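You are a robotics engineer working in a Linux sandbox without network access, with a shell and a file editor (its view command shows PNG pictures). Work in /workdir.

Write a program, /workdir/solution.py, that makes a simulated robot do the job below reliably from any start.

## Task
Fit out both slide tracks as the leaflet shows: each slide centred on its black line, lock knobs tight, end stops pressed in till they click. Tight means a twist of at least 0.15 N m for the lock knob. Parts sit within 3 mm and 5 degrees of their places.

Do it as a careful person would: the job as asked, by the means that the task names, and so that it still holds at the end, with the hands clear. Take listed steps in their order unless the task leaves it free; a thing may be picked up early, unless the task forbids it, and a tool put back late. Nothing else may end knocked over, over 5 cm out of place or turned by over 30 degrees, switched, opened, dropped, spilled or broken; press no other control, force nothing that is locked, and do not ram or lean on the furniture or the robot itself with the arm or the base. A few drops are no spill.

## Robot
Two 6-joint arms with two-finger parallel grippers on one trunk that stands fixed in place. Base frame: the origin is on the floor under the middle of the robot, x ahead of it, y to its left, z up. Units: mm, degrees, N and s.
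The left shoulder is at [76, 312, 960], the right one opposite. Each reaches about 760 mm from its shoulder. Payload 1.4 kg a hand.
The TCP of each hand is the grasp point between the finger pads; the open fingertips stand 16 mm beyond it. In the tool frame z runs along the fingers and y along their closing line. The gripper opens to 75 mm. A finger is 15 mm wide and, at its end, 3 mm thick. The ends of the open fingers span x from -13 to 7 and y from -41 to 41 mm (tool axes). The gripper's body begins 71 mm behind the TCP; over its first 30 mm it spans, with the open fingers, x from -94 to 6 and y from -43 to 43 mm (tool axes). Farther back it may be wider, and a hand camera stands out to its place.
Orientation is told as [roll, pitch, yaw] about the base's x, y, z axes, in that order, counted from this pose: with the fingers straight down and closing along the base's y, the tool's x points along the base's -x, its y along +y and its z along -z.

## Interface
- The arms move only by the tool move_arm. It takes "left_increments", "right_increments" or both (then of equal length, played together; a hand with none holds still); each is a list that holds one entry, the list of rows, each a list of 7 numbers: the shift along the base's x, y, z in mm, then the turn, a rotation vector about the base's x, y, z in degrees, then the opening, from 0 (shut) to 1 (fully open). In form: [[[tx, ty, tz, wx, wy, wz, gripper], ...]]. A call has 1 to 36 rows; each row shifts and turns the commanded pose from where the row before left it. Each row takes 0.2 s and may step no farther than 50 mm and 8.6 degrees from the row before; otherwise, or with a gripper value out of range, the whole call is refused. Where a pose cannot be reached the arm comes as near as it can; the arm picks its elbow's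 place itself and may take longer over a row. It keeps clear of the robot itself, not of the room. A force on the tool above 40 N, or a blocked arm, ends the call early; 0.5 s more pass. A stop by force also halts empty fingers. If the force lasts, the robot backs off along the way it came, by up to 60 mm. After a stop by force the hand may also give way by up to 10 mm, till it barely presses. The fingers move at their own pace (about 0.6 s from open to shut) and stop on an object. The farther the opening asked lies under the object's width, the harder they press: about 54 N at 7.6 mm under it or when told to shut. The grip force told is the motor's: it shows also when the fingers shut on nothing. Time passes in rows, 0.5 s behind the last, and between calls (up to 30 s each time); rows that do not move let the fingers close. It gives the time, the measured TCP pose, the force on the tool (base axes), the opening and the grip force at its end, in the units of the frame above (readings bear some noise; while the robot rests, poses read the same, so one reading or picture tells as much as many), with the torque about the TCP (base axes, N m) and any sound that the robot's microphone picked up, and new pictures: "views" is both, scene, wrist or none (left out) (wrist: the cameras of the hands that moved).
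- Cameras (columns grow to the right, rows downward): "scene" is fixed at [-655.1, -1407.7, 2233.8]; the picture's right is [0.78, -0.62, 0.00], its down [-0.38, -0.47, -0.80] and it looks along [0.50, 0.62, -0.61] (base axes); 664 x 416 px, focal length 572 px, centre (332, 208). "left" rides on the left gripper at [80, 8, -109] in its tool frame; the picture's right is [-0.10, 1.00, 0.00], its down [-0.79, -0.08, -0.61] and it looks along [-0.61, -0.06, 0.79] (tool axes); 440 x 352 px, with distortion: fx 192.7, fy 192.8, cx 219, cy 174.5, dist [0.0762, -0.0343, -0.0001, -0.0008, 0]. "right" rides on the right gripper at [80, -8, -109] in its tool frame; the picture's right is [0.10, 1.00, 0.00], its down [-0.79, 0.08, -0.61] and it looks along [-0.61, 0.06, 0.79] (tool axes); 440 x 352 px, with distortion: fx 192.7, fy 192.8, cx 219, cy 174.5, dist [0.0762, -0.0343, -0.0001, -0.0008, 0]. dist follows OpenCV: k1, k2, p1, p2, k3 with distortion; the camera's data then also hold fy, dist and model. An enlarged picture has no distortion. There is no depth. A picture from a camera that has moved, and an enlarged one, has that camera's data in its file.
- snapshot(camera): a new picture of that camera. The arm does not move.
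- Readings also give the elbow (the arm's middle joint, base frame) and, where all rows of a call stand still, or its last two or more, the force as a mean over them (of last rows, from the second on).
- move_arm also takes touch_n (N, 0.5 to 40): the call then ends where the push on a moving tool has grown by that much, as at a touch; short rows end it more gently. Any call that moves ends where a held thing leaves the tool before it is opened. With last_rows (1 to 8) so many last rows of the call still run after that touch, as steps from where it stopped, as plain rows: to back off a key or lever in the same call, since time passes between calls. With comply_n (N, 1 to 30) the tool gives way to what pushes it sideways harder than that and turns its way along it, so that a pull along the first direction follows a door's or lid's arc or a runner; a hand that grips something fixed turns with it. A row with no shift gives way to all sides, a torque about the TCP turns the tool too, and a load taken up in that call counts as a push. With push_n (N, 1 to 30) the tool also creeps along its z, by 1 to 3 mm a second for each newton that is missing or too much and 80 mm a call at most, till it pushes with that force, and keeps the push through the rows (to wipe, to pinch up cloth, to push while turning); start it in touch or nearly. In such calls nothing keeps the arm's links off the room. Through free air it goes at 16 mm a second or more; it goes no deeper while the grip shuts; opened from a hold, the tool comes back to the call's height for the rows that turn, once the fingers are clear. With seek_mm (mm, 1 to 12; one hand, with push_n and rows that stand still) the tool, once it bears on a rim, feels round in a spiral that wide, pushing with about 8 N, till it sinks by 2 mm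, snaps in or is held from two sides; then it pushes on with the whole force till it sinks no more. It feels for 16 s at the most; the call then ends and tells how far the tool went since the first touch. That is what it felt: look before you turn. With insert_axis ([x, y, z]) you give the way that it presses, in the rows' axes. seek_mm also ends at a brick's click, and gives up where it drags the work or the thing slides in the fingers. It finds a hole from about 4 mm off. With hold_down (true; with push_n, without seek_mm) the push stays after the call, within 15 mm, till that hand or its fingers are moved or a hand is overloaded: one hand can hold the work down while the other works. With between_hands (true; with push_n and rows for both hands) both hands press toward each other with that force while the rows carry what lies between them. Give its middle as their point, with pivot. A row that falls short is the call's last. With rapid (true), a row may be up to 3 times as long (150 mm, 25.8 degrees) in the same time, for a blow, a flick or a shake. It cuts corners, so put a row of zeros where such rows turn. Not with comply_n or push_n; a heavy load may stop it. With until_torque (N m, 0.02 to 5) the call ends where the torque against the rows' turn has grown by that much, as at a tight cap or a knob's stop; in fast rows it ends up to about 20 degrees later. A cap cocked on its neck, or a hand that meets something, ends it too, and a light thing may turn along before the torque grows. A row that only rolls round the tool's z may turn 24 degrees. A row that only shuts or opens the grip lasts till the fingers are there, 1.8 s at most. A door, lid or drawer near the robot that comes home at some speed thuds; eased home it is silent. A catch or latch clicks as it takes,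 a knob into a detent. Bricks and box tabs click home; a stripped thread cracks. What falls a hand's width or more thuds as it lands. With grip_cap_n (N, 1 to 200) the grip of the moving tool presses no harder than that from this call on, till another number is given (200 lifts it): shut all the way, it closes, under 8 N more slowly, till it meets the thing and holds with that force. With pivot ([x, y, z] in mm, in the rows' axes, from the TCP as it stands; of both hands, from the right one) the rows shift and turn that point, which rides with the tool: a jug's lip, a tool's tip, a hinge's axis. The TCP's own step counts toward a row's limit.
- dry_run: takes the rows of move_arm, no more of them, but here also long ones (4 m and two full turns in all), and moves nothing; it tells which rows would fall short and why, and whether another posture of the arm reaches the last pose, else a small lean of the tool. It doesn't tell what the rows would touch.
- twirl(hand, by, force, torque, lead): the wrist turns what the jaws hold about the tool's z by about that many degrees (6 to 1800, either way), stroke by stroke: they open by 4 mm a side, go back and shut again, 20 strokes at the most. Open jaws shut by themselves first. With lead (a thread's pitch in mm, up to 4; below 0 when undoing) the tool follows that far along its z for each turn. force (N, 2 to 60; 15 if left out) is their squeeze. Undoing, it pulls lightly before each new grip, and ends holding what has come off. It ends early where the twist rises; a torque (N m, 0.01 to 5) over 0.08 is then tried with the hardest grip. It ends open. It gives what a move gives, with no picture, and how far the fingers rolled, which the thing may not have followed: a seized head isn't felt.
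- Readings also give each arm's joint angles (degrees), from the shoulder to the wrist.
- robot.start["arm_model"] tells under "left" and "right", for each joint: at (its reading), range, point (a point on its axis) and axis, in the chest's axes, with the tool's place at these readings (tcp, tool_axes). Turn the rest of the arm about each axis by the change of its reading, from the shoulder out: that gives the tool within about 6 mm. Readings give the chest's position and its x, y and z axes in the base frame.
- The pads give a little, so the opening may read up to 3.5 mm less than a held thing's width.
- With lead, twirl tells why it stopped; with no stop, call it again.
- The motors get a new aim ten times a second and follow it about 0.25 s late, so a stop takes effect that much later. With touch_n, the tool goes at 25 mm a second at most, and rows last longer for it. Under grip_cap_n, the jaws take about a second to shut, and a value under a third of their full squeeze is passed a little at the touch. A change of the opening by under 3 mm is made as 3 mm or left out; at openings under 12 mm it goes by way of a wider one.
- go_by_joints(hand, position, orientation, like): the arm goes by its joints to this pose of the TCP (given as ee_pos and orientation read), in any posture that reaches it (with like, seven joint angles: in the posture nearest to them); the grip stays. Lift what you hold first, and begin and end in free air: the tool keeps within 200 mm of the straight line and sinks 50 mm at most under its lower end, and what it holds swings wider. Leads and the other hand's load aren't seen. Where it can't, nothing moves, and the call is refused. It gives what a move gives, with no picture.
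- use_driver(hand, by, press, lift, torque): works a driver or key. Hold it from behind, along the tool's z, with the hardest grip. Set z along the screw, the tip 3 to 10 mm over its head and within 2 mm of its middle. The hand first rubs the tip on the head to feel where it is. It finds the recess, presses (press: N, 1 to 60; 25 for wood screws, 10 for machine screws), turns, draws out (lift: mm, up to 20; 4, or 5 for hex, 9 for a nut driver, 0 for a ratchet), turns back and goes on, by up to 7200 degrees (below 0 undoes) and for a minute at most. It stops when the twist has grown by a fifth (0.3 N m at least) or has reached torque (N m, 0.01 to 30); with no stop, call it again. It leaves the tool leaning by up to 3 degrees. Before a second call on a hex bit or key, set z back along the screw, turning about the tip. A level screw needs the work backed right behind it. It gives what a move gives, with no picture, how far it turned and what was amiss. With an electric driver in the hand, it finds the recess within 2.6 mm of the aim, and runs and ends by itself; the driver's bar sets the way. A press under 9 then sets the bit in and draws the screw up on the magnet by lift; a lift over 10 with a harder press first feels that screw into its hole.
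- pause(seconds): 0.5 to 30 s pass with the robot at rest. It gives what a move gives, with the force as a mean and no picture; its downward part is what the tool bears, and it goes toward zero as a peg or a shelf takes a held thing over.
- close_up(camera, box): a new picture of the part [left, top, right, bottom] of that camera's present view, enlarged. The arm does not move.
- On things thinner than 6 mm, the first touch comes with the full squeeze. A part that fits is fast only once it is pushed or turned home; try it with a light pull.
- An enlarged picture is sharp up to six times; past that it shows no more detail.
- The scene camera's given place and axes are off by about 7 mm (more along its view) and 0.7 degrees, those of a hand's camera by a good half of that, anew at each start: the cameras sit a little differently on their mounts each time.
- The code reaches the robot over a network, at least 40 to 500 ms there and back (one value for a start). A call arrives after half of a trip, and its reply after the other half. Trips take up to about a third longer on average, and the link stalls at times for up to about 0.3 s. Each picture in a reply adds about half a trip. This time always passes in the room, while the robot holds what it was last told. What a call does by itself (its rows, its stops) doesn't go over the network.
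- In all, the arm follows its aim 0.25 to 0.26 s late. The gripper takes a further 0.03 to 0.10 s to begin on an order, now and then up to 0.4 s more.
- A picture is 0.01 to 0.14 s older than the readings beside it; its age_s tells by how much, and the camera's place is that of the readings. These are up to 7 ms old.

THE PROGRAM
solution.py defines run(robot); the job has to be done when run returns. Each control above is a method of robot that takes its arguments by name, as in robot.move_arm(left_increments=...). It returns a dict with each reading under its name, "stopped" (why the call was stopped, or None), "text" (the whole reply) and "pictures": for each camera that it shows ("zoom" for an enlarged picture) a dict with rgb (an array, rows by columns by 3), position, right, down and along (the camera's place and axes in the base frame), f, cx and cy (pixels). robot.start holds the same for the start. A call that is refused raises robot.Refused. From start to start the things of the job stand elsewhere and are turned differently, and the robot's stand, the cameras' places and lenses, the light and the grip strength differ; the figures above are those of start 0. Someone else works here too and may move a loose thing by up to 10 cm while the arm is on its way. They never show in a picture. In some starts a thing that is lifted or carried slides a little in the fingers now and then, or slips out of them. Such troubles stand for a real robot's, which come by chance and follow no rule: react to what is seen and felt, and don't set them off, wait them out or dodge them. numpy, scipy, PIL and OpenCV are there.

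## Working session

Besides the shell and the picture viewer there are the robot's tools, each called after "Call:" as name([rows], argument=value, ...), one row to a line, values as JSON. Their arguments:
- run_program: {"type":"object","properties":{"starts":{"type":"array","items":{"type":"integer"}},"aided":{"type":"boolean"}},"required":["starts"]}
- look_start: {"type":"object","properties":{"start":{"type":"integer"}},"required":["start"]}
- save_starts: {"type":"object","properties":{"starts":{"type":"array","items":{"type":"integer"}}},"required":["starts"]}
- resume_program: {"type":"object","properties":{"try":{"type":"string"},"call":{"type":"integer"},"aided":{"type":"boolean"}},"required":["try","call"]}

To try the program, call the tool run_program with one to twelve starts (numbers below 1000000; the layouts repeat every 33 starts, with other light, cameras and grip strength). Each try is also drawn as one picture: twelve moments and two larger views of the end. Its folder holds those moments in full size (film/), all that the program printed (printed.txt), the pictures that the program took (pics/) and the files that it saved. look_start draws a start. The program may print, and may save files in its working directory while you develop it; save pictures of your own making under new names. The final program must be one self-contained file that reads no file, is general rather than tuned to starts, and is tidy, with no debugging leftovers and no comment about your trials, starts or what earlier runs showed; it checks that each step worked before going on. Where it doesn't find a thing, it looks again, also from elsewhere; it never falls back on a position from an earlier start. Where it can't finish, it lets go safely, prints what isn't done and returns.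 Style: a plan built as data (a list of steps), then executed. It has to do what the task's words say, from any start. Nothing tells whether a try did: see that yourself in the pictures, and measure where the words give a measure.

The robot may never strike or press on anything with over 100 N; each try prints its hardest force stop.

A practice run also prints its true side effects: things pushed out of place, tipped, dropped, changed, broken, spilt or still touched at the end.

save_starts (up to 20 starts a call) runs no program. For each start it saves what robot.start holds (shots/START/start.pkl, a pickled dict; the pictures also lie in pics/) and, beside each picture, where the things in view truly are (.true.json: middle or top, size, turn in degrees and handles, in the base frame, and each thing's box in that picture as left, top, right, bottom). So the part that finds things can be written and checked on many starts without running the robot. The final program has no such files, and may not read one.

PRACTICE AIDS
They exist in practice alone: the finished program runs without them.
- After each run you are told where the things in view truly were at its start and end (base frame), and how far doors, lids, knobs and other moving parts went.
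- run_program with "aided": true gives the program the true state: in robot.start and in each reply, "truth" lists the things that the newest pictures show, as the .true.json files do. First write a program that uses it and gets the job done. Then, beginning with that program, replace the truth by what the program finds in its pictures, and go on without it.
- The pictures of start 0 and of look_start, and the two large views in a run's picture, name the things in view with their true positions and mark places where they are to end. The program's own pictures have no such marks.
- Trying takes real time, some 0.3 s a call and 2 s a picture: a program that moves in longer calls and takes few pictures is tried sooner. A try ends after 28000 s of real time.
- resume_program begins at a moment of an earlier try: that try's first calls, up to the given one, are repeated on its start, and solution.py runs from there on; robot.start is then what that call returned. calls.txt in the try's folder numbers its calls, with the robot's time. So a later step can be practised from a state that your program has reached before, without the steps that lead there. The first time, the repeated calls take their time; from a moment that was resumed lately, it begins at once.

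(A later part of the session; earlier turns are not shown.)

```bash
cd /workdir && cat src/e_*.py
```

```text
# ---------------------------------------------------------------- the kinds of part

def resting(shape, frame):
    """The pose, turned like the frame, in which the shape lies on the plane z = 0 with its middle over the origin."""
    middle = apply(frame, shape.middle)
    return pose([-middle[0], -middle[1], -apply(frame, shape.corners)[:, 2].min()]) @ frame


@dataclass(eq=False)
class Kind:
    """Period: the turn about z that leaves it the same. A hold is (closing axis, width, point, greatest lean, cost).

    Where a fitting width is given, only the holds of that width serve to put the part in its place.
    """
    name: str
    shape: Shape
    colour: str
    count: int
    period: int
    holds: list
    tilts: tuple = (0,)
    fitting_width: float = None

    def __post_init__(self):
        """Lists the grips (the tool in the part's axes) at which the shut fingers touch nothing but the hold."""
        across = {"x": turn(2, -90), "y": pose(), "z": turn(0, 90)}
        grips = [(pose(point) @ across[closing] @ turn(1, lean) @ turn(2, flip) @ TOOL_DOWN @ pose(-PAD), width, cost)
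                 for closing, width, point, limit, cost in self.holds for flip in (0, 180)
                 for lean in np.arange(-180, 180, 7.5) if abs(lean) <= limit]
        grips = [(grip, width, cost) for grip, width, cost in grips if not any(
            self.shape.contains(apply(grip, PAD_POINTS + Y * side * (width / 2 + 1))).any() for side in SIDES)]
        self.grips, self.widths, self.costs = (np.array(column) for column in zip(*grips))

    def rests(self, tumbled):
        if not tumbled:
            return [resting(self.shape, turn(1, tilt)) for tilt in self.tilts]
        tips = [turn(0, 90), turn(0, -90), turn(1, 90), turn(1, -90), turn(0, 180)]
        return [resting(self.shape, tip) for tip in (tips[-1:] if self.shape is KNOB else tips)]


SLIDE_HOLDS = [("x", 32, (0, 0, 14.5), 180, 0.3), ("y", 34, (0, 0, 12), 180, 0)]
EYE_HOLDS = SLIDE_HOLDS + [("x", 28, (0, 0, 32), 60, 0.8), ("y", 10, (0, 0, 33), 60, 1.0)]
STOP_HOLDS = [("x", 24, (0, 0, 17.5), 180, 0), ("x", 24, (0, 0, 21), 60, 1.0), ("y", 34, (0, 0, 15), 180, 0)]
END_STOP = Kind("end stop", STOP, "yellow", 4, 180, STOP_HOLDS, fitting_width=24)
SNAP_SLIDE = Kind("snap slide", SNAP, "pale", 2, 180, SLIDE_HOLDS)
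HINGE_CAR = Kind("hinge car", CAR, "pale", 2, 360, [("x", 62, (0, 0, 14.5), 180, 0.6), ("y", 34, (-3, 0, 12), 180, 0)])
RED_EYE = Kind("red eye slide", EYE, "red", 1, 180, EYE_HOLDS)
GREEN_EYE = Kind("green eye slide", EYE, "green", 1, 180, EYE_HOLDS)
KNOB_HOLDS = [("y", 25.6, (0, 0, 0), 180, 0), ("y", 12, (0, 0, -17), 180, 1.5), ("y", 12, (0, 0, -25), 180, 2.5),
              ("z", 42, (0, 0, -14), 180, 1.5)]
LOCK_KNOB = Kind("lock knob", KNOB, "black", 2, 15, KNOB_HOLDS, tilts=(90, 72, 106), fitting_width=25.6)
KINDS = [END_STOP, SNAP_SLIDE, HINGE_CAR, RED_EYE, GREEN_EYE, LOCK_KNOB]


@dataclass(eq=False)
class Part:
    """Fast: pressed home or screwed tight."""
    kind: Kind
    frame: np.ndarray
    fast: bool = False

    @property
    def middle(self):
        return apply(self.frame, self.kind.shape.middle)

    def in_line(self, x, slack=4.5):
        """Whether it stands upright on the line of the track at x, and turned as it is to sit there."""
        along = -self.frame[1, 0] if self.kind.period == 360 else abs(self.frame[1, 0])
        return abs(self.frame[0, 3] - x) < slack and self.frame[2, 2] > 0.985 and (along > 0.985 or self.kind is LOCK_KNOB)

    def is_on(self, x):
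        """Whether it sits on the track at x, or a knob in a boss there."""
        level = BOSS[2] - PIN_TIP[2] - 9.5 if self.kind is LOCK_KNOB else 0
        return self.in_line(x) and abs(self.frame[1, 3]) < TRACK_END and abs(self.frame[2, 3] - level) < 5.5


def floor_at(point):
    return 0.0 if (np.abs(point[:2]) < BOARD_HALF).all() else BENCH


def squared_up(kind, frame):
    """A fitted pose without what is only noise: a slight tilt, or a knob's turn about its own axis."""
    rotation = frame[:3, :3]
    if kind is LOCK_KNOB:
        if abs(rotation[2, 2]) > 0.97:
            return pose(frame[:3, 3], turn(1, 0 if rotation[2, 2] > 0 else 180)[:3, :3])
        level = unit(np.cross(Z, rotation[:, 2]))
        return pose(frame[:3, 3], np.column_stack([np.cross(level, rotation[:, 2]), level, rotation[:, 2]]))
    up = rotation[:, np.abs(rotation[2]).argmax()]
    if abs(up[2]) < math.cos(math.radians(4)):
        return frame
    middle = apply(frame, kind.shape.middle)
    return pose(middle, turn_between(up * np.sign(up[2]), Z) @ rotation) @ pose(-kind.shape.middle)


# ---------------------------------------------------------------- the bench as far as it is known

FIRST_LOOKS = [(-20, 5, 85, 80, 0, -20), (-42, 5, 85, 80, 0, -20), (5, 10, 80, 80, 0, 0), (-30, 0, 85, 70, 0, 0)]
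TUCKED = np.array([45.0, -10, 110, 70, 0, 0])
BENCH_CELLS = np.array([(x, y, BENCH + 15) for x in range(-220, 300, 40) for y in range(-490, 460, 40)], float)


def mirrored(arm, joints):
    """A posture of the left arm, for either arm."""
    return np.multiply(joints, [arm.side, 1, 1, 1, arm.side, arm.side]).astype(float)


class Bench:
    def __init__(self, robot):
        self.arms = [Arm(robot, "right"), Arm(robot, "left")]
        self.busy = None
        self.parts, self.shunned = [], []
        self.leaflet, self.leaflet_merit = (LEAFLET_ANYWHERE, pose([226, 0, BENCH])), 0.0
        self.deck = None
        self.random = np.random.default_rng(0)

    def placed(self, without=()):
        """The parts that lie on the bench."""
        without = [*without, *(arm.load for arm in self.arms)]
        return [(part.kind.shape, part.frame) for part in self.parts if part not in without]

    def terrain(self, without=()):
        return Terrain([(BOARD, pose()), (FURNITURE, pose()), self.leaflet, (ROBOT_DECK, self.deck)] + self.placed(without))

    def covers(self, arm, without=(), near=None):
        """The parts that may hide something from the camera, in its axes."""
        if arm.load:
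            arm.load.frame = arm.tool @ arm.held
        others = [part for part in self.parts if part not in without and (near is None or norm(part.middle - near) < 130)]
        return [(part.kind.shape, inv(arm.camera) @ part.frame) for part in others]

    # Getting about.

    def lifted(self, arm, joints, level):
        """Postures with the tool raised to a level; those that lean and stray the least come first."""
        tool = arm.frames(joints)[-1]
        rise = level - tool[2, 3]
        if rise < 5:
            return joints[None]
        outward = unit((tool[:3, 3] - arm.base[:3, 3]) * [1, 1, 0])
        aside = np.cross(outward, Z)
        choices = arm.solve(np.array([
            pose(tool[:3, 3] + rise * (Z - inward * outward + across * aside), rot(aside * lean) @ tool[:3, :3])
            for across in (0, 0.4, -0.4, 1, -1) for inward in (0, 0.3, 0.7, 1.5) for lean in (0, 5, 10, 17, 25, 35)]))
        return choices[np.isfinite(arm.strain(choices))]

    def route(self, arm, goal, margin):
        """The postures on the lowest way to a goal that clears everything by the margin, if there is one."""
        terrain, gap = self.terrain(), max(arm.gap, arm.opening)
        load = apply(arm.held, arm.load.kind.shape.corners) if arm.load else None

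        def room(start, end, sideways):
            postures = np.linspace(start, end, int(np.abs(end - start).max() / 1.2) + 2)
            return arm.headroom(terrain, postures, gap, load, sideways).min()

        def way_out(end, level):
            tops, least = self.lifted(arm, end, level), min(room(end, end, 0), 0) - 1
            tops = tops[arm.headroom(terrain, tops, gap, load, margin) > margin] if len(tops) else tops
            return next((top for top in tops if room(end, top, 0) >= least), None)

        heights = [arm.frames(joints)[-1][2, 3] for joints in (arm.joints, goal)]
        levels = [min(heights)] + [max(heights) + rise for rise in (0, 25, 50, 80, 120, 170)]
        for tuck, level in itertools.product((False, True), levels):
            up, over = way_out(arm.joints, level), way_out(goal, level)
            if up is not None and over is not None:
                way = [up] + [np.r_[end[0], TUCKED[1:5], end[5]] for end in (up, over) if tuck] + [over]
                if all(room(a, b, margin) > margin for a, b in zip(way, way[1:])):
                    return [joints for joints in way if (joints != arm.joints).any() and (joints != goal).any()] + [goal]
        return None

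    def travel(self, arm, goal, margin=12):
        """Moves an arm to a posture, over everything in its way."""
        if not np.isfinite(goal).all():
            raise Trouble("a place is out of reach")
        self.give_way_to(arm)
        path = self.route(arm, goal, margin) or self.route(arm, goal, margin // 2)
        if not path:
            raise Trouble(f"the {arm.hand} arm has no free way")
        if not arm.drive(path, pace=30 if arm.load else 45):
            raise Trouble(f"the {arm.hand} arm was stopped on its way: {arm.halt}")

    def give_way_to(self, arm):
        """Parks the other arm, if it was the last to work."""
        if self.busy not in (None, arm):
            self.travel(self.busy, mirrored(self.busy, TUCKED))
        self.busy = arm

    def outlooks(self, arm, lowest, margin):
        """Many different postures above the bench from which the hand's camera can look."""
        joints = self.random.uniform((-75, -10, 45, 135, -22, -85), (75, 60, 120, 185, 22, 85), (6000, 6))
        joints[:, 3] -= joints[:, 1] + joints[:, 2]
        heights = arm.frames(joints)[-1][:, 2, 3]
        joints = joints[(arm.strain(joints) < 1) & (heights > lowest) & (heights < lowest + 110)]
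        return joints[arm.headroom(self.terrain(), joints, 0, margin=margin) > margin]

    def in_sight(self, arm, joints, points, farthest):
        """Which points the camera has before it, beside the shut fingers, in each of these postures."""
        seen = apply(inv(arm.frames(joints)[-1] @ arm.mount), points)
        u, v = (seen[..., :2] / np.maximum(seen[..., 2:], 1)).transpose(2, 0, 1)
        beside = v < -0.2 + 0.9 * np.minimum(np.abs(u), 0.6)
        return beside & (np.abs(u) < 0.95) & (v > -0.82) & (norm(seen, axis=-1) < farthest)

    # Finding the board, and with it the arms' errors.

    def find_board(self, arm):
        """Seeks the board with nothing known of the arm but its readings, and makes the board the origin."""
        for posture in FIRST_LOOKS:
            arm.drive([mirrored(arm, posture)])
            if not arm.find_fingers():
                continue
            arm.grip(0)
            view, fits = arm.picture(), []
            for x, y, yaw in itertools.product((380, 470, 560), range(-240, 241, 80), (-7, 0, 7)):
                guess = inv(arm.camera) @ pose([x, y, 750], rot(Z * yaw))
                swing, score = view.best_swing(BOARD, guess, 28)
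                fits.append(Fit(swing @ guess, score))
            fits = [fit_shape([view], BOARD, fit.frame, spread(25, 4), (10, 8, 6, 4, 3, 2))
                    for fit in sorted(fits, key=lambda fit: -fit.score)[:6]]
            fit = self.fit_board([view], max(fits, key=lambda fit: fit.merit).frame, spread(12, 3), True)
            if fit.score > 0.6 and fit.count > 600:
                board = arm.camera @ fit.frame
                self.deck = inv(pose(board[:3, 3], rot(Z * heading(board[:3, 0]))))
                arm.base = self.deck @ SHOULDER[arm.hand]
                self.note(arm, fit)
                return view, fit
        raise Trouble(f"the {arm.hand} hand's camera does not find the board")

    def fit_board(self, views, guess, covariance, search, covers=()):
        """The board's pose in the camera; a search also starts from poses scattered about the guess."""
        if not search:
            starts = [fit_shape(views[:1], BOARD, guess @ pose(Y * shift), covariance, (6, 3), guess, covers).frame
                      for shift in (0, 4, -4)]
            return max((fit_shape(views, BOARD, start, covariance, (5, 3, 2), guess, covers) for start in starts),
                       key=lambda fit: fit.merit)
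        starts = [guess] + [nudged(guess, step) for step in self.random.multivariate_normal(np.zeros(6), covariance, 24)]
        swings = [views[0].best_swing(BOARD, start, 24, covers) + (start,) for start in starts]
        fits = [fit_shape(views, BOARD, swing @ start, 4 * covariance, (8, 6, 4, 3, 2), guess, covers)
                for swing, _, start in sorted(swings, key=lambda item: -item[1])[:4]]
        return max(fits, key=lambda fit: fit.merit)

    def note(self, arm, fit, bent=False):
        """Takes a fit of the board as the arm's present place, and learns from it unless the arm is bent by a push."""
        if not bent:
            arm.sightings.append((arm.joints, inv(fit.frame), carried(fit.frame, inv(fit.information + inv(spread(30, 10))))))
            arm.learn()
        expected = inv(arm.camera)
        prior = inv(carried(inv(expected), (30 if bent else 2) * POSE_NOISE))
        step = np.linalg.solve(fit.information + prior, fit.information @ offset(expected, fit.frame))
        arm.mend = inv(nudged(pose(), step)) @ arm.mend

    def see_board(self, arm, views, bent=False):
        """Fits the board in pictures just taken and corrects the arm by it. None where it does not show well."""
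        guess, covers = inv(arm.camera), self.covers(arm)
        covariance = carried(arm.camera, 2 * arm.doubt() + 4 * bent * POSE_NOISE)
        fit = self.fit_board(views, guess, 4 * covariance, len(arm.sightings) < 5, covers)
        if fit.score < 0.62:
            fit = max(fit, self.fit_board(views, guess, 9 * covariance, True, covers), key=lambda fit: fit.merit)
        if fit.score < 0.52 or fit.count < 150:
            return None
        self.note(arm, fit, bent)
        return fit

    def calibrate(self, arm):
        """Looks at the board from postures as unlike as possible, which tells the arm's errors."""
        for other in self.arms:
            other.get_in_step()
            if other is not arm and not other.sightings:
                other.drive([mirrored(other, TUCKED)])
        self.give_way_to(arm)
        view, fit = self.find_board(arm)
        seen, visited = [(arm.joints, view, fit)], [arm.joints]
        for _ in range(14):
            lowest, margin = (170, 50) if len(seen) < 3 else (85, 26)
            joints = self.outlooks(arm, lowest, margin)
            shares = self.in_sight(arm, joints, BOARD.points[::12], 470).mean(1)
            joints = joints[shares >= min(0.55, 0.8 * shares.max())]
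            novelty = norm((joints[:, None] - visited) * [1.5, 1, 1, 1, 1, 0.5], axis=2).min(1)
            self.travel(arm, joints[novelty.argmax()], margin=margin - 10)
            view = arm.picture()
            visited.append(arm.joints)
            fit = self.see_board(arm, [view])
            if fit:
                seen.append((arm.joints, view, fit))
                self.see_leaflet(arm, view)
            if len(seen) == 8:
                break
        if len(seen) < 5:
            raise Trouble(f"the {arm.hand} hand's camera sees the board too seldom")
        for index, (joints, view, fit) in enumerate(seen):
            again = self.fit_board([view], inv(arm.frames(joints, arm.errors)[-1] @ arm.mount), spread(5, 1), False)
            if again.merit > fit.merit:
                arm.sightings[index] = (joints, inv(again.frame), arm.sightings[index][2])
        arm.learn()

    def see_leaflet(self, arm, view):
        """Keeps the best fit so far of the leaflet, which stands close behind the board."""
        back = inv(arm.camera)
        if view.shows(apply(back @ pose([226, 0, BENCH]), LEAFLET_FACE.points)).mean() < 0.4:
            return
        guesses = [back @ pose([x, y, BENCH], rot(Z * yaw))
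                   for x, y, yaw in itertools.product((205, 225, 245), range(-60, 61, 15), (-5, 0, 5))]
        for guess in sorted(guesses, key=lambda guess: -view.best_swing(LEAFLET_FACE, guess, 1)[1])[:4]:
            fit = fit_shape([view], LEAFLET_FACE, guess, spread((15, 15, 1), (0.3, 0.3, 4)), (6, 4, 2))
            if fit.score > 0.55 and fit.merit > self.leaflet_merit:
                self.leaflet, self.leaflet_merit = (LEAFLET, arm.camera @ fit.frame), fit.merit

    # Finding the parts.

    def missing(self):
        return [kind for kind in KINDS if sum(part.kind is kind for part in self.parts) < kind.count]

    def match(self, arm, view, kind, guesses, reach, without=(), sink=2.0):
        """The best fit of a part near these poses, each shifted level by up to reach mm. Its frame is the board's."""
        camera, shape = arm.camera, kind.shape
        near = apply(guesses[0], shape.middle)
        covers = self.covers(arm, without, near)
        covers += [(thing, inv(camera) @ frame) for thing, frame in [(FURNITURE, pose()), (BOARD, pose()), self.leaflet]]
        starts = []
        for guess in guesses:
            ray = apply(guess, shape.middle) - camera[:3, 3]
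            swing, score = view.best_swing(shape, inv(camera) @ guess, reach * view.f / norm(ray), covers)
            swung = (camera @ swing @ inv(camera))[:3, :3] @ ray
            level = swung * ray[2] / swung[2] if swung[2] < -0.2 * norm(ray) else swung
            starts.append((score, pose(level - ray) @ guess))
        best = Fit(guesses[0])
        for _, start in sorted(starts, key=lambda item: -item[0])[:4]:
            covariance = spread((8, 8, sink), (5, 5, 12) if kind is LOCK_KNOB else (0.5, 0.5, 12), start[:3, :3].T)
            fit = fit_shape([view], shape, inv(camera) @ start, covariance, covers=covers)
            mask = view.silhouette([(shape, fit.frame)]) & ~view.silhouette(view.covers)
            if fit.count > 40 and fit.merit > best.merit and view.colour_share(mask, kind.colour) > 0.5:
                best = Fit(camera @ fit.frame, fit.score, fit.count, fit.information)
        return best

    def oddities(self, arm, view):
        """Places on the bench where a picture has edges that nothing known explains, the clearest first."""
        back = inv(arm.camera)
        known = [(shape, back @ frame) for shape, frame in self.placed() + [(FURNITURE, pose()), self.leaflet]]
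        explained = view.silhouette(known + view.covers)
        rim = np.concatenate([np.linspace((x, -640, BENCH), (x, BENCH_HIGH[1], BENCH), 600) for x in (BENCH_LOW[0], BENCH_HIGH[0])]
                             + [np.linspace((BENCH_LOW[0], BENCH_HIGH[1], BENCH), (*BENCH_HIGH, BENCH), 300)])
        rim = apply(back, rim)
        lines = np.vstack([view.outline(BOARD, back)[1], view.project(rim[view.shows(rim)])]).round().astype(int)
        explained[lines[:, 1], lines[:, 0]] = 1
        explained = cv2.dilate(explained, np.ones((5, 5), np.uint8))
        clear = np.clip((view.slope / view.grain - 3) / 5, 0, 1).astype(np.float32) * (1 - explained)
        axes = [np.arange(low, high, 4.0) for low, high in zip(BENCH_LOW, BENCH_HIGH)]
        cells = np.stack(np.meshgrid(*axes, [BENCH + 16], indexing="ij"), -1)[:, :, 0]
        seen = apply(back, cells.reshape(-1, 3)).reshape(cells.shape)
        top = cv2.remap(clear, view.project(seen).astype(np.float32), None, cv2.INTER_LINEAR)
        top = cv2.GaussianBlur(top * (norm(seen, axis=2) < 560) * (seen[..., 2] > 30), (0, 0), 3.2)
        peaks = (top == cv2.dilate(top, np.ones((13, 13), np.uint8))) & (top > 0.14)
        return cells[peaks][np.argsort(-top[peaks])]

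    def identify(self, arm, place, tumbled):
        """Takes a close look at a place and enters the missing part that lies there, if any."""
        view = arm.close_up(place, 55)
        around = view.silhouette([(Shape([plain(box(-16, 16, -16, 16, -12, 12))]), inv(arm.camera) @ pose(place))])
        fits = {}
        for kind in self.missing():
            if view.colour_share(around, kind.colour) > 0.08:
                rests = kind.rests(False) + (kind.rests(True) if tumbled else [])
                guesses = [pose([*place[:2], floor_at(place)]) @ turn(2, yaw) @ rest
                           for rest in rests for yaw in range(0, 180 if kind.period == 180 else 360, 15)]
                fits[kind] = self.match(arm, view, kind, guesses, 24)
        kind = max(fits, key=lambda kind: fits[kind].merit, default=None)
        if kind and fits[kind].score > 0.56 and fits[kind].count > 80:
            part = Part(kind, squared_up(kind, fits[kind].frame))
            if all(norm(part.middle - other.middle) > 24 for other in self.parts):
                self.parts.append(part)
                return part
        return None

    def scan(self, arm, tumbled=False, near=None):
        """Enters the missing parts that a wide picture from here shows; tumbled ones may also lie on the board."""
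        view = arm.picture()
        self.see_board(arm, [view])
        places, tried = [place for place in self.oddities(arm, view) if tumbled or floor_at(place * 1.1) == BENCH], []
        if near is not None:
            places.sort(key=lambda place: norm(place - near))
        for place in places[:12]:
            taken = [part.middle for part in self.parts] + tried
            if self.missing() and all(norm((place - other)[:2]) > 28 for other in taken):
                if not self.identify(arm, place, tumbled):
                    tried.append(place)
        return view.shows(apply(inv(arm.camera), BENCH_CELLS))

    def survey(self, arm, tumbled=False, looks=4):
        """Looks over the arm's side of the bench till nothing is missing."""
        unseen = (BENCH_CELLS[:, 1] * arm.side > -60) & (self.terrain().height(BENCH_CELLS) < 20)
        for _ in range(looks):
            if not self.missing() or unseen.sum() < 4:
                return
            joints = self.outlooks(arm, 130, 20)
            sights = self.in_sight(arm, joints, BENCH_CELLS, 450)
            best = (sights & unseen).sum(1).argmax()
            self.give_way_to(arm)
            arm.opening = 0.0
            self.travel(arm, joints[best])
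            unseen &= ~(self.scan(arm, tumbled) & sights[best])
```

```bash
cd /workdir && cat src/f_*.py src/g_*.py
```

```text
# ---------------------------------------------------------------- choosing the hand, the grip and the stages

HOVER, JAW_ROOM, STAGE_COST = 45.0, 14.0, 3.5


@dataclass
class Carry:
    """One pick and place. Pick and grip are the tool in the part's axes before and after the jaws have shut."""
    arm: Arm
    pick: np.ndarray
    opening: float
    grip: np.ndarray
    width: float
    target: np.ndarray
    final: bool


def swivelled(frame, grips, degrees):
    """The grips turned about the vertical through their pads, on a part with this pose."""
    pads = np.tile(np.eye(4), (len(grips), 1, 1))
    pads[:, :3, 3] = apply(frame @ grips, PAD)
    return inv(frame) @ pads @ turn(2, degrees) @ inv(pads) @ frame @ grips


def ways_to_pick(part):
    """Variants of all grips as (picks, openings, grips, added costs).

    A knob can be taken at any roll about its axis; a skewed pick turns the part as the jaws shut; a tight one
    reaches less deep and opens less wide.
    """
    kind, rolls, skews = part.kind, (0,), (0, -12, 12, -24, 24, -36, 36, -48, 48)
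    if kind is LOCK_KNOB:
        rolls, skews = (range(0, 360, 15), (0,)) if abs(part.frame[2, 2]) > 0.9 else ((0, -15, 15, -30, 30), skews)
    for roll, skew, tight in itertools.product(rolls, skews, (0, 1)):
        grips = kind.grips @ pose(-3 * tight * Z)
        slant = math.radians(abs(skew))
        openings = kind.widths / math.cos(slant) + 15 * math.tan(slant) + JAW_ROOM - 6 * tight
        fits = (openings < OPEN + 3) & ((kind.widths < 13) | (abs(skew) < 30))
        costs = np.where(fits, abs(skew) / 6 + 1.5 * tight + abs(roll) / 30 * (len(skews) > 1), np.inf)
        yield swivelled(part.frame, turn(2, roll) @ grips, skew), np.minimum(openings, OPEN), grips, costs


def effort(arm, terrain, frames, grips, gaps, hover=HOVER):
    """For each pose of a part and each grip, the cost of working there from above; infinite where it cannot be done."""
    costs = np.full((len(frames), len(grips)), np.inf)
    downward = -frames[:, 2, :3] @ grips[:, :3, 2].T
    i, k = np.nonzero(downward > 0.45)
    tools = frames[i] @ grips[k]
    joints = arm.solve(tools)
    cost = arm.strain(joints) + arm.strain(arm.solve(pose(Z * hover) @ tools)) / 3 + 2 * (1 - downward[i, k])
    i, k, joints, cost = (array[np.isfinite(cost)] for array in (i, k, joints, cost))
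    if len(cost):
        close, wide = (arm.headroom(terrain, joints, np.broadcast_to(gaps, len(grips))[k], margin=margin) for margin in (2, 7))
        costs[i, k] = cost + np.interp(close, (-4, -1, 1.5), (6, 0.5, 0), left=np.inf) + 0.8 * (wide < close - 3)
    return costs


def stages(terrain, kind, tumbled, count):
    """Poses in which a part can be put down for a while, at free places spread over the bench."""
    spots = np.array([(x, y, floor_at((x, y))) for x in range(-200, 300, 20) for y in range(-470, 430, 20)])
    radius = int(norm((kind.shape.corners - kind.shape.middle)[:, :2], axis=1).max()) + 14
    on_edge = (np.abs(spots[:, :2]) > BOARD_HALF - radius + 8).any(1) & (spots[:, 2] == 0)
    before_track = (spots[:, 2] == 0) & (spots[:, 1] < 0)
    spots = spots[(terrain.height(spots, radius) <= spots[:, 2]) & ~on_edge & ~before_track]
    chosen = [norm(spots - (-150, 0, 0), axis=1).argmin()]
    while len(chosen) < count:
        distances = norm(spots[:, None] - spots[chosen], axis=2).min(1)
        chosen.append((distances / (1 + norm(spots - (-120, 0, 0), axis=1) / 250)).argmax())
    rests = kind.rests(False)[:1] + (kind.rests(True)[:4] if tumbled and kind is not LOCK_KNOB else [])
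    return np.array([pose(spot) @ turn(2, yaw) @ rest
                     for spot in spots[chosen] for rest in rests for yaw in range(0, 360, 30 if tumbled else 20)])


def plan_carry(bench, part, goals):
    """The first carry of the cheapest way to one of the goals. Picks like those that have failed cost more."""
    kind, terrain, cleared = part.kind, bench.terrain(), bench.terrain([part])

    def table(frames):
        gaps = np.minimum(kind.widths + JAW_ROOM, OPEN)
        return np.hstack([effort(arm, cleared, frames, kind.grips, gaps) + kind.costs / 2 for arm in bench.arms])

    picks, openings, grips, costs = (np.array(column) for column in zip(*ways_to_pick(part)))
    here = np.hstack([effort(arm, terrain, part.frame[None], np.vstack(picks), openings.ravel()).reshape(costs.shape)
                      + costs + kind.costs / 2 for arm in bench.arms])
    here += np.repeat([0.0 if arm is bench.busy else 0.5 for arm in bench.arms], len(kind.grips))
    for arm, tool in bench.shunned:
        alike = norm((part.frame @ picks - tool)[..., :3, :3], axis=(2, 3)) < 0.4
        here += 3 * np.hstack([alike & (other is arm) for other in bench.arms])
    if not np.isfinite(here).any():
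        raise Trouble(f"the {kind.name} is out of reach")
    targets, onward = goals, table(goals)
    if kind.fitting_width:
        onward[:, np.tile(kind.widths != kind.fitting_width, 2)] = np.inf
    if (here.min(0) + onward.min(0)).min() > STAGE_COST + 1:
        tumbled = kind is not LOCK_KNOB and part.frame[2, 2] < 0.9
        frames = stages(cleared, kind, tumbled, 14 if tumbled else 26)
        staged, direct = table(frames), onward
        for _ in range(4):
            rest_of_way = (staged + onward.min(0)).min(1, keepdims=True)
            onward = np.vstack([direct, staged + STAGE_COST + rest_of_way])
        targets = np.concatenate([goals, frames])
    totals = here.min(0) + onward + norm(targets[:, :3, 3] - part.middle, axis=1)[:, None] / 2000
    target, choice = np.unravel_index(totals.argmin(), totals.shape)
    if not np.isfinite(totals[target, choice]):
        raise Trouble(f"no grip takes the {kind.name} to its place")
    arm, index = divmod(choice, len(kind.grips))
    way = here[:, choice].argmin(), index
    return Carry(bench.arms[arm], picks[way], openings[way], grips[way], kind.widths[index], targets[target],
                 target < len(goals))


# ---------------------------------------------------------------- picking up, carrying and putting down

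class Replan(Trouble):
    """Things are not as the plan took them to be, but they have been seen anew."""


def reach_of(kind):
    return norm(kind.shape.corners - kind.shape.middle, axis=1).max()


class Hands(Bench):
    def see_all(self, arm, point, bent=False):
        """Corrects the arm by the board, seen wide and enlarged about a point. Gives the enlarged view."""
        views = [arm.picture(), arm.close_up(point, 50)]
        self.see_board(arm, views, bent)
        return views[1]

    @contextmanager
    def look_in_touch(self, arm, point):
        """Like see_all while the fingers bear on the work; the arm's bending counts only within the block."""
        mend = arm.mend
        try:
            yield self.see_all(arm, point, bent=True)
        finally:
            arm.mend = mend

    def locate(self, arm, part, view=None, reach=10, sink=2.0):
        """Finds a lying part again near where it was."""
        kind, view = part.kind, view or arm.close_up(part.middle, reach_of(part.kind) + 18)
        fit = self.match(arm, view, kind, [part.frame], reach, [part], sink)
        if fit.score < 0.66:
            level = pose(part.middle * [1, 1, 0] + Z * floor_at(part.middle))
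            guesses = [level @ turn(2, yaw) @ rest for rest in kind.rests(False) for yaw in range(0, 360, 15)]
            fit = max(fit, self.match(arm, view, kind, guesses, 22, [part]), key=lambda fit: fit.merit)
        if fit.score < 0.5:
            return False
        reverse = kind.period == 180 and fit.frame[:3, 0] @ part.frame[:3, 0] < 0
        part.frame = squared_up(kind, fit.frame) @ turn(2, 180 * reverse)
        return True

    def lose(self, arm, part):
        """Forgets a part and seeks it again, first from where the hand is."""
        near = part.middle
        self.parts.remove(part)
        self.scan(arm, True, near)
        for searcher in sorted(self.arms, key=lambda other: other is not arm):
            self.survey(searcher, True)
        raise Replan(f"the {part.kind.name} was not where it had been")

    def hover(self, arm, tool, height=HOVER):
        self.travel(arm, arm.solve(pose(Z * height) @ tool))

    def withdraw(self, arm, height=HOVER):
        """Raises the tool from the work."""
        path = np.vstack([self.lifted(arm, arm.joints, arm.tool[2, 3] + rise)[:1] for rise in (12, height)])
        if len(path):
            arm.drive(path, pace=20, free=False)

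    def see_load(self, arm, view=None):
        """Finds how the held part sits in the fingers."""
        kind, back = arm.load.kind, inv(arm.mount)
        view = view or arm.close_up(apply(arm.tool @ arm.held, kind.shape.middle), reach_of(kind) + 14)

        def fitted(held, shift, angle):
            covariance = carried(inv(held) @ pose(PAD), spread((shift, 0.5, shift), (angle / 4, angle, angle / 4)))
            return fit_shape([view], kind.shape, back @ held, covariance)

        fit = fitted(arm.held, 2.5, 3)
        if fit.score < 0.66:
            starts = [pose(PAD) @ turn(1, tilt) @ turn(2, skew) @ pose(shift * X - PAD) @ arm.held
                      for tilt in range(-60, 61, 10) for skew in (0, -15, 15) for shift in (0, -6, 6)]
            swings = sorted(((*view.best_swing(kind.shape, back @ start, 20), start) for start in starts), key=lambda s: -s[1])
            slipped = max((fitted(arm.mount @ swing @ back @ start, 5, 12) for swing, _, start in swings[:5]),
                          key=lambda fit: fit.merit)
            if slipped.score > fit.score + 0.12 and slipped.merit > fit.merit:
                fit = slipped
        if fit.score < 0.45:
            return False
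        arm.held = arm.mount @ fit.frame
        return True

    def pick(self, part, carry):
        """Takes a part and lifts it."""
        arm, before = carry.arm, part.frame
        self.give_way_to(arm)
        arm.opening = carry.opening
        self.shunned.append((arm, before @ carry.pick))
        self.hover(arm, before @ carry.pick)
        if not self.locate(arm, part):
            self.shunned.pop()
            self.lose(arm, part)
        tool = part.frame @ carry.pick
        change = difference(before @ carry.pick, tool)
        if norm(change[:3]) > 9 or norm(change[3:]) > 9 or not np.isfinite(arm.solve(tool)).all():
            self.shunned.pop()
            raise Replan(f"the {part.kind.name} lies otherwise than it seemed to")
        arm.glide(pose(Z * 22) @ tool)
        arm.settle(tool, 1.3, tries=4)
        arm.grip(0)
        if not carry.width - 5 < arm.gap < carry.width + 6:
            arm.grip(carry.opening)
            self.withdraw(arm)
            raise Trouble(f"the fingers did not shut on the {part.kind.name}")
        arm.load, arm.held = part, inv(carry.grip)
        arm.held[[0, 2], 3] += (apply(inv(arm.tool) @ tool, PAD) - PAD)[[0, 2]]
        self.withdraw(arm)
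        self.check_load(arm)
        self.see_load(arm)
        self.shunned.clear()

    def check_load(self, arm):
        if arm.gap < 4:
            part, arm.load = arm.load, None
            part.frame = arm.tool @ arm.held
            self.lose(arm, part)

    def cost_of(self, arm, targets):
        """The effort of putting the load at each of these poses, as it now sits in the fingers."""
        return effort(arm, self.terrain(), targets, inv(arm.held)[None], arm.gap + 6, hover=30)[:, 0]

    def bring_over(self, arm, target):
        """Brings the load over a pose and looks at both. Gives the enlarged view, if the pose is on the board."""
        self.hover(arm, target @ inv(arm.held), 30)
        self.check_load(arm)
        view = self.see_all(arm, target[:3, 3] + Z * 15) if floor_at(target[:3, 3]) == 0 else None
        self.see_load(arm, view)
        if not np.isfinite(self.cost_of(arm, pose(Z * 3) @ target[None])):
            raise Trouble(f"the {arm.load.kind.name} has slid in the fingers")
        return view

    def let_go(self, arm, opening):
        part, arm.load = arm.load, None
        part.frame = squared_up(part.kind, arm.tool @ arm.held)
        arm.grip(opening)
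        self.withdraw(arm)
        return part

    def put_down(self, arm, target, tolerance=3.0):
        """Stands the load at a pose, lets go and looks where it is."""
        on_board = self.bring_over(arm, target)
        tool = target @ inv(arm.held)
        arm.settle(pose(Z * 5) @ tool, (tolerance, tolerance, 2), tries=4)
        arm.glide(pose(-Z) @ tool, pace=4, free=False)
        part = self.let_go(arm, arm.gap + JAW_ROOM)
        if not self.locate(arm, part, self.see_all(arm, part.middle) if on_board else None):
            self.lose(arm, part)

    def set_aside(self, arm):
        """Puts the load down at a near free place, in whatever way it will lie."""
        for tumbled in (False, True):
            targets = stages(self.terrain(), arm.load.kind, tumbled, 30)
            costs = self.cost_of(arm, targets) + norm(targets[:, :3, 3] - arm.tool[:3, 3], axis=1) / 150
            if np.isfinite(costs.min()):
                return self.put_down(arm, targets[costs.argmin()])
        raise Trouble(f"there is no place for the {arm.load.kind.name}")

    def fetch(self, part, target):
        """Picks a part in a grip with which it can be put at the target, by way of stages if need be."""
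        goals = target @ turn(2, np.arange(0, 360, part.kind.period))
        for _ in range(8):
            carry = plan_carry(self, part, goals)
            self.pick(part, carry)
            if carry.final:
                return carry.arm, carry.target
            self.put_down(carry.arm, carry.target)
        raise Trouble(f"the {part.kind.name} does not come to lie so that it can be taken")
```

```bash
cd /workdir && cat src/h_*.py src/z_*.py
```

```text
# ---------------------------------------------------------------- putting the parts on the tracks

CAGE_ROOM, CAGE_LEVEL, SET_BACK, STUCK = 8.0, 15.0, 16.0, 15.0
ON_PEG, IN_HOLE, ROOF = 8.4, 1.4, 23.2
PRESSES = (21, 27, 32, 36)
PIN_FREE, THREAD_TURNS, PITCH = 6.5, 6.0, 1.0
TWIST_GRIP, TWIST, STEP = 35, 0.4, 15


def leaning(lean):
    """The tool with its pads at the origin, closing along y and leaning about y."""
    return turn(1, lean) @ TOOL_DOWN @ pose(-PAD)


def along_track(levels):
    """Poses of the tool on a slide or stop that close along the track, the lowest finger corner at these levels."""
    return np.array([pose(Z * (level + 7 * math.cos(math.radians(lean)) + 6 * abs(math.sin(math.radians(lean)))))
                     @ turn(2, flip) @ leaning(lean) for level in levels for lean in np.arange(-60, 61, 7.5) for flip in (-90, 90)])


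CAGES, PRESSERS = along_track([CAGE_LEVEL]), along_track([ROOF + IN_HOLE])
TWISTS = np.array([pose(Z * 1.5) @ leaning(lean) for lean in range(-50, 51, 5)])


def on_track(x, y, z=0.0):
    """The pose of a slide or stop on a track; a hinge car then has its ears toward the lettering."""
    return pose([x, y, z]) @ turn(2, -90)


def length_of(kind):
    return float(np.ptp(kind.shape.corners[:, 0]))


class Fitter(Hands):
    def prepare(self):
        """Learns both arms' errors and finds the parts."""
        for arm in self.arms:
            if len(arm.sightings) < 5:
                arm.sightings.clear()
                self.calibrate(arm)
                self.survey(arm)
        for arm in self.arms[::-1]:
            self.survey(arm)

    def seated(self, kind, x, y):
        """The part of this kind that sits on the track at x, if any; of the end stops, the one at the end y."""
        return next((part for part in self.parts if part.kind is kind and part.is_on(x)
                     and (kind is not END_STOP or abs(part.frame[1, 3] - y) < 4)), None)

    def loose(self, kind, near):
        """The nearest part of this kind that is still to be fitted."""
        for searcher in [None] + self.arms:
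            if searcher:
                self.survey(searcher, True, 6)
            parts = [part for part in self.parts if part.kind is kind and not part.fast
                     and (kind is END_STOP or not any(part.is_on(side * TRACK_X) for side in SIDES))]
            if parts:
                return min(parts, key=lambda part: norm(part.middle - near[:3, 3]))
        raise Trouble(f"no {kind.name} is to be seen")

    def cheapest(self, frame, tools, gap, without):
        """The arm, and the one of these poses of the tool on a frame, that works there best."""
        terrain = self.terrain(without)
        costs = np.array([effort(arm, terrain, frame[None], tools, gap, 30)[0] + 0.7 * (arm is not self.busy) for arm in self.arms])
        if not np.isfinite(costs.min()):
            raise Trouble(f"the {without[0].kind.name} cannot be reached on its track")
        arm, index = np.unravel_index(costs.argmin(), costs.shape)
        return self.arms[arm], tools[index]

    def look_at(self, arm, part, sink=2.0):
        """Finds a part on the board again, if need be from farther up."""
        if not self.locate(arm, part, self.see_all(arm, part.middle), sink=sink):
            self.withdraw(arm)
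            if not self.locate(arm, part, self.see_all(arm, part.middle), 20, sink):
                self.lose(arm, part)

    # Slides.

    def plan_push(self, part, x, y, riders):
        """The arm, the cage and the end of the first stretch of a slide's cheapest way along the track."""
        start, terrain = part.frame[1, 3], self.terrain([part] + riders)
        stations = np.linspace(start, y, int(abs(y - start) / 20) + 2)
        frames = np.array([on_track(x, station) for station in stations])
        costs = np.hstack([effort(arm, terrain, frames, CAGES, length_of(part.kind) + CAGE_ROOM) for arm in self.arms])
        rest = np.zeros(len(stations))
        for first in range(len(stations) - 2, -1, -1):
            ways = np.maximum.accumulate(costs[first:])[1:] + 2 + rest[first + 1:, None]
            rest[first] = ways.min()
        if not np.isfinite(rest[0]):
            raise Trouble(f"the {part.kind.name} cannot be reached on its track")
        ways += np.repeat([0.0 if arm is self.busy else 0.7 for arm in self.arms], len(CAGES))
        last, choice = np.unravel_index(ways.argmin(), ways.shape)
        return self.arms[choice // len(CAGES)], CAGES[choice % len(CAGES)], stations[last + 1]

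    def shove(self, arm, cage, x, y, pace):
        """Takes the cage to y. Where the slide catches, it is rocked sideways; False if it stays caught."""
        goal = on_track(x, y) @ cage
        for sway in (0, 4, -4, 0):
            arm.glide(pose(X * sway) @ goal, pace=pace, free=False)
            if abs(difference(arm.tool, goal)[1]) < STUCK:
                return True
        return False

    def push(self, part, x, y, riders=()):
        """Moves a slide along a track toward y between loosely open jaws, as far as one arm does well."""
        arm, cage, end = self.plan_push(part, x, y, list(riders))
        length = length_of(part.kind)
        self.give_way_to(arm)
        arm.opening = length + CAGE_ROOM
        self.hover(arm, on_track(x, part.frame[1, 3]) @ cage, 36)
        self.look_at(arm, part)
        if not part.in_line(x):
            raise Replan(f"the {part.kind.name} is not in line with its track")
        at = part.frame[1, 3]
        arm.glide(pose(Z * 14) @ on_track(x, at) @ cage)
        arm.settle(on_track(x, at) @ cage, (2, 2, 1.2), tries=4)
        lead, going = math.copysign(CAGE_ROOM / 2 - 0.8, end - at), True
        while going and abs(end - at) > 0.01:
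            stride = 24 if at - length / 2 < 5 - TRACK_END else 70
            at += float(np.clip(end - at, -stride, stride))
            going = self.shove(arm, cage, x, at + lead, stride / 4)
        for _ in range(6):
            part.frame = on_track(x, apply(arm.tool, PAD)[1] - math.copysign(CAGE_ROOM / 2, lead))
            with self.look_in_touch(arm, part.middle) as view:
                seen = self.locate(arm, part, view)
            miss = end - part.frame[1, 3]
            if not (seen and going and end == y and 0.7 < abs(miss) < STUCK):
                break
            lead = lead + 0.9 * miss if miss * lead > 0 else math.copysign(CAGE_ROOM / 2, miss)
            going = self.shove(arm, cage, x, end + lead, 3)
        arm.glide(on_track(x, part.frame[1, 3]) @ cage, free=False)
        self.withdraw(arm)
        self.look_at(arm, part)
        for rider in riders:
            rider.frame[:2, 3] = apply(part.frame, BOSS)[:2]
        return going

    def centre(self, part, x, y, riders=()):
        for _ in range(5):
            if abs(part.frame[1, 3] - y) < 1.3:
                return
            if not self.push(part, x, y, riders):
                raise Trouble(f"the {part.kind.name} is caught on its way")
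        raise Trouble(f"the {part.kind.name} does not come to rest on its line")

    def fit_slide(self, kind, x, y):
        start = on_track(x, -TRACK_END - SET_BACK - length_of(kind) / 2)
        part = self.seated(kind, x, y) or self.loose(kind, start)
        if not part.is_on(x):
            self.put_down(*self.fetch(part, start), tolerance=1.0)
            if not part.in_line(x, 3.0):
                raise Replan(f"the {kind.name} does not stand in line with its track")
        self.centre(part, x, y)

    # End stops.

    def straddle(self, arm, target):
        """Sets the held stop astride the rail: tilted, its lower leg feels for the rail's side, then the other drops."""
        back, peg = inv(arm.held), apply(arm.held, Z * 4)

        def placed(side, aside, level, tilt, yaw=0):
            shift = target[:3, 3] * [1, 1, 0] + [side * aside, 0, level]
            return pose(shift) @ turn(2, yaw) @ turn(1, side * tilt) @ pose(rotation=target[:3, :3])

        side = SIDES[self.cost_of(arm, np.array([placed(side, 5, 12, 10) for side in SIDES])).argmin()]
        down, inward = -2 * Z, -1.5 * side * X
        arm.glide(placed(side, 5, 20, 10) @ back)
        arm.settle(placed(side, 5, 18, 10) @ back, 1.5, peg, tries=2)
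        steps = [(placed(side, 5, 8, 10), down)] + [(placed(side, -3, 7, 10, yaw), down + inward) for yaw in (0, 3, -3, 3, -3, 0)]
        if not arm.bear([(frame @ back, force) for frame, force in steps + [(placed(side, 0, 6, 0), down)]], peg, pace=6):
            raise Trouble(f"the {arm.hand} arm was stopped: {arm.halt}")

    def find_hole(self, arm, target):
        """Loosens the jaws and slides the stop to and fro on the rail till its peg drops into the hole."""
        part, tool, width = arm.load, pose(Z * (ON_PEG - target[2, 3])) @ target @ inv(arm.held), length_of(END_STOP)
        arm.glide(tool, free=False)
        arm.load, part.frame, shift = None, pose(-3 * Z) @ target, 0.0
        arm.grip(width + 1.2)
        for reach in (0, 3.5, 5, 7):
            if reach:
                way = np.array([pose(Y * (shift + share * reach)) @ tool for share in (-0.5, -1, 0, 0.5, 1, 0)])
                arm.drive(arm.solve(way), pace=1.5, free=False)
            with self.look_in_touch(arm, part.middle) as view:
                if not self.locate(arm, part, view, sink=5):
                    break
            if part.frame[2, 3] < (ON_PEG + IN_HOLE) / 2 or part.frame[2, 3] > ON_PEG + 3 or not part.in_line(target[0, 3]):
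                break
            shift += float(np.clip(target[1, 3] - part.frame[1, 3], -4, 4))
        arm.grip(width + 10)
        self.withdraw(arm, 30)
        self.look_at(arm, part, sink=5)

    def press(self, part, x, y):
        """Presses a stop home with the shut fingertips, harder each time till it clicks."""
        arm, presser = self.cheapest(on_track(x, y), PRESSERS, 0, [part])
        self.give_way_to(arm)
        arm.grip(0)
        tool = on_track(x, y) @ presser
        tip = np.array([-6 * np.clip(10 * tool[2, 0], -1, 1), 0, 16])
        tool = pose([x, y, ROOF + IN_HOLE] - apply(tool, tip)) @ tool
        self.hover(arm, tool, 20)
        self.look_at(arm, part, sink=5)
        if not part.is_on(x):
            raise Replan("the end stop is not in its hole")
        arm.heard = ""
        for force in PRESSES:
            arm.settle(pose(Z * 6) @ tool, 1.5, tip, tries=4)
            arm.bear([(tool, -2 * Z)], tip, pace=4)
            pushes = [(pose(-Z * share * force / 2) @ tool, -Z * share * force) for share in (0.9, 0.95, 0.98, 1, 0.98, 0)]
            arm.bear(pushes, tip, pace=40)
            part.fast = "snap" in arm.heard or "click" in arm.heard
            if part.fast:
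                break
        self.withdraw(arm)
        if not part.fast:
            raise Trouble("the end stop does not click")
        part.frame = on_track(x, y)

    def fit_stop(self, x, y):
        if not self.seated(END_STOP, x, y):
            above = on_track(x, y, ON_PEG - 1)
            arm, target = self.fetch(self.loose(END_STOP, above), above)
            self.bring_over(arm, target)
            self.straddle(arm, target)
            self.find_hole(arm, target)
        part = self.seated(END_STOP, x, y)
        if not part:
            raise Replan("the end stop's peg has not found its hole")
        self.press(part, x, y)

    # Lock knobs.

    def insert(self, knob, car):
        """Stands a knob in a car's boss. Where the pin misses the hole, it tries again in ever wider circles."""
        arm, target = self.fetch(knob, car.frame @ pose(BOSS - PIN_TIP))
        self.bring_over(arm, target)

        def placed(shift):
            return pose(apply(car.frame, BOSS) - PIN_TIP + shift, target[:3, :3]) @ inv(arm.held)

        for radius in (0, 2, 3, 4, 3, 5):
            arm.settle(placed(Z * 6), 2, apply(arm.held, PIN_TIP), tries=2)
            view = self.see_all(arm, apply(car.frame, BOSS + Z * 10))
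            self.check_load(arm)
            self.see_load(arm, view)
            self.locate(arm, car, view, reach=5)
            tip = apply(arm.held, PIN_TIP)
            arm.settle(placed(Z * 3), (1, 1, 2), tip, tries=4)
            circle = [(placed(shift - 4 * Z), -Z) for shift in ring((0, 0, 0), radius, count=8)[[*range(8), 0]] if radius]
            arm.bear([(placed(-3 * Z), 0 * Z)] + circle + [(placed(-8 * Z), -1.5 * Z)], tip, pace=3)
            with self.look_in_touch(arm, apply(car.frame, BOSS + Z * 10)) as view:
                self.see_load(arm, view)
                miss = apply(arm.tool @ arm.held, PIN_TIP) - apply(car.frame, BOSS)
            if norm(miss[:2]) < 5.5 and miss[2] < -PIN_FREE / 2:
                arm.glide(pose(Z) @ arm.tool, free=False)
                self.let_go(arm, arm.gap + JAW_ROOM)
                knob.frame = pose(apply(car.frame, BOSS) - PIN_TIP - PIN_FREE * Z)
                return self.look_at(arm, knob, sink=4)
            self.withdraw(arm, 16)
        raise Trouble("the lock knob's pin does not find the boss")

    def plan_twist(self, knob):
        """The arm and its tool's poses, in the knob's place, along the best clockwise stroke."""
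        frames, terrain = knob.frame @ turn(2, -np.arange(0, 360, STEP)), self.terrain([knob])
        costs = np.hstack([effort(arm, terrain, frames, TWISTS, 40, hover=8) + 0.5 * (arm is not self.busy) for arm in self.arms])
        spans = np.arange(1, 11)
        totals = np.maximum.accumulate([np.maximum(costs, np.roll(costs, -span, axis=0)) for span in spans]) + 20 / spans[:, None, None]
        if not np.isfinite(totals.min()):
            raise Trouble("the lock knob cannot be reached in its boss")
        span, first, choice = np.unravel_index(totals.argmin(), totals.shape)
        stroke = turn(2, -STEP * np.arange(first, first + span + 2)) @ TWISTS[choice % len(TWISTS)]
        return self.arms[choice // len(TWISTS)], stroke

    def twist(self, knob, car, turns):
        """Turns a knob stroke by stroke, by so many turns (below 0: undoing) or till it is tight."""
        knob.frame = pose(knob.frame[:3, 3])
        arm, stroke = self.plan_twist(knob)
        way, middle, opening = int(np.sign(turns)), len(stroke) // 2, 38
        stroke, share = stroke[::way], (len(stroke) - 1) * STEP / 360
        self.give_way_to(arm)
        arm.opening = opening
        tool = knob.frame @ stroke[middle]
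        self.travel(arm, self.lifted(arm, arm.solve(tool), tool[2, 3] + 30)[0])
        view = self.see_all(arm, knob.middle)
        if not (self.locate(arm, car, view) and self.locate(arm, knob, view, sink=4) and knob.frame[2, 2] > 0.98):
            self.lose(arm, knob)
        place = np.append(apply(on_track(TRACK_X * np.sign(car.frame[0, 3]), car.frame[1, 3]), BOSS)[:2], knob.frame[2, 3])
        arm.glide(pose(place) @ stroke[middle])
        knob.fast, back = False, stroke[middle::-1]
        for _ in range(max(1, round(abs(turns) / share))):
            arm.drive(arm.solve(pose(place) @ back), pace=25)
            arm.settle(pose(place) @ stroke[0], 2.0, tries=2) if norm(apply(arm.tool, PAD) - place - 1.5 * Z) > 3 else None
            arm.grip(0, grip_cap_n=TWIST_GRIP)
            if arm.gap < 20:
                raise Trouble("the fingers did not shut on the lock knob")
            whole = arm.drive(arm.solve(pose(place) @ stroke[1:]), 15.5, False, **({"until_torque": 0.2} if way > 0 else {}))
            knob.fast = way > 0 and (not whole or self.torque(arm) > 0.25) and self.tighten(arm)
            arm.grip(opening, grip_cap_n=200)
            if knob.fast:
                break
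            reached = np.array([norm(rotvec(inv(step) @ arm.tool)) for step in stroke]).argmin()
            place, back = place - Z * way * PITCH * reached * STEP / 360, stroke[reached::-1]
        knob.frame = pose(place)
        self.withdraw(arm, 30)
        view = self.see_all(arm, knob.middle)
        self.locate(arm, car, view)
        self.locate(arm, knob, view, sink=4)

    def torque(self, arm):
        return arm.reply[arm.hand + "_torque"][2]

    def tighten(self, arm):
        """Twists the gripped knob firmly; True if it holds against that, twice, without turning on."""
        for _ in range(2):
            before, joints = arm.tool, arm.joints
            goal = arm.solve(pose(apply(before, PAD)) @ turn(2, -3) @ pose(-apply(before, PAD)) @ before)
            arm.drive([goal], 15, False, [arm.wind_up(joints, 0 * Z, PAD, -TWIST * Z)], hold=3)
            if arm.gap < 20 or self.torque(arm) < 0.25:
                return False
        return True

    def fit_knob(self, x):
        car = self.seated(HINGE_CAR, x, 0)
        if not car:
            raise Trouble("the hinge car is not on its track")
        if not self.seated(LOCK_KNOB, x, 0):
            self.insert(self.loose(LOCK_KNOB, car.frame), car)
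        knob = self.seated(LOCK_KNOB, x, 0)
        if not knob:
            raise Replan("the lock knob does not stand in its boss")
        home = BOSS[2] - PIN_TIP[2] - PIN_FREE - THREAD_TURNS * PITCH
        if knob.fast or knob.frame[2, 3] > home + 2.5:
            self.twist(knob, car, -0.3 if knob.fast else (knob.frame[2, 3] - home) / PITCH - 1.3)
        if not knob.fast:
            self.centre(car, x, 0, [knob])
            self.twist(knob, car, THREAD_TURNS)
        if not knob.fast or knob.frame[2, 3] > home + 3:
            raise Trouble("the lock knob is not screwed home")
        if abs(car.frame[1, 3]) > 2.0:
            raise Trouble("the hinge car has left its line")

    # Mending and ending.

    def recover(self):
        """Frees the working hand after trouble: a load is put down, fingers round a part are opened and raised."""
        arm = self.busy
        if arm is None or not arm.sightings:
            return
        if arm.load and arm.gap > 4:
            self.withdraw(arm)
            self.set_aside(arm)
        elif arm.load:
            self.check_load(arm)
        else:
            arm.grip(max(arm.gap + 8, arm.opening), grip_cap_n=200)
            if arm.tool[2, 3] < 90:
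                self.withdraw(arm)

    def check_slides(self):
        """Looks at the slides that no knob holds once more, and puts them back on their lines if they have moved."""
        for kind, x, y in [step.arguments for step in PLAN if step.action is Fitter.fit_slide]:
            part = self.seated(kind, x, y)
            if not part:
                raise Trouble(f"a {kind.name} is not on its track")
            if kind is not HINGE_CAR:
                arm, cage = self.cheapest(on_track(x, y), CAGES, length_of(kind) + CAGE_ROOM, [part])
                self.give_way_to(arm)
                arm.opening = length_of(kind) + CAGE_ROOM
                self.hover(arm, on_track(x, y) @ cage)
                self.look_at(arm, part)
                if abs(part.frame[1, 3] - y) > 1.8:
                    self.centre(part, x, y)

    def park(self):
        self.give_way_to(None)


# ---------------------------------------------------------------- the plan

@dataclass
class Step:
    text: str
    action: object
    arguments: tuple = ()


PORT, STARBOARD = TRACK_X, -TRACK_X
TRACKS = {"port": PORT, "starboard": STARBOARD}
PLAN = [
    Step("find the board and the parts", Fitter.prepare),
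    *(Step(f"press an end stop into the lettered end of the {name} track", Fitter.fit_stop, (x, STOP_Y))
      for name, x in TRACKS.items()),
    *(Step(f"slide a snap slide onto the {name} track", Fitter.fit_slide, (SNAP_SLIDE, x, 75)) for name, x in TRACKS.items()),
    *(Step(f"slide a hinge car onto the {name} track", Fitter.fit_slide, (HINGE_CAR, x, 0)) for name, x in TRACKS.items()),
    Step("slide the red eye slide onto the port track", Fitter.fit_slide, (RED_EYE, PORT, -75)),
    Step("slide the green eye slide onto the starboard track", Fitter.fit_slide, (GREEN_EYE, STARBOARD, -75)),
    *(Step(f"screw a lock knob tight in the {name} hinge car", Fitter.fit_knob, (x,)) for name, x in TRACKS.items()),
    *(Step(f"press an end stop into the open end of the {name} track", Fitter.fit_stop, (x, -STOP_Y))
      for name, x in TRACKS.items()),
    Step("check that the slides are still on their lines", Fitter.check_slides),
    Step("take the hands clear", Fitter.park),
]
TRIES = 10


def attempt(robot, action, *arguments):
    """Runs an action; gives the trouble that it met, if any."""
    try:
        action(*arguments)
    except (Trouble, robot.Refused, np.linalg.LinAlgError) as trouble:
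        return trouble
    return None


def carry_out(robot, fitter, step):
    """Tries a step till it has worked. Each try goes on from what is known of the bench by then."""
    for _ in range(TRIES):
        trouble = attempt(robot, step.action, fitter, *step.arguments)
        if trouble is None:
            return True
        print(f"Trouble with '{step.text}': {trouble}")
        if not isinstance(trouble, Replan):
            attempt(robot, fitter.recover)
    return False


def run(robot):
    fitter = Fitter(robot)
    for index, step in enumerate(PLAN):
        if not carry_out(robot, fitter, step):
            attempt(robot, fitter.recover)
            attempt(robot, fitter.park)
            print("Not done: " + "; ".join(left.text for left in PLAN[index:]))
            return
    print("Both slide tracks are fitted out.")
```

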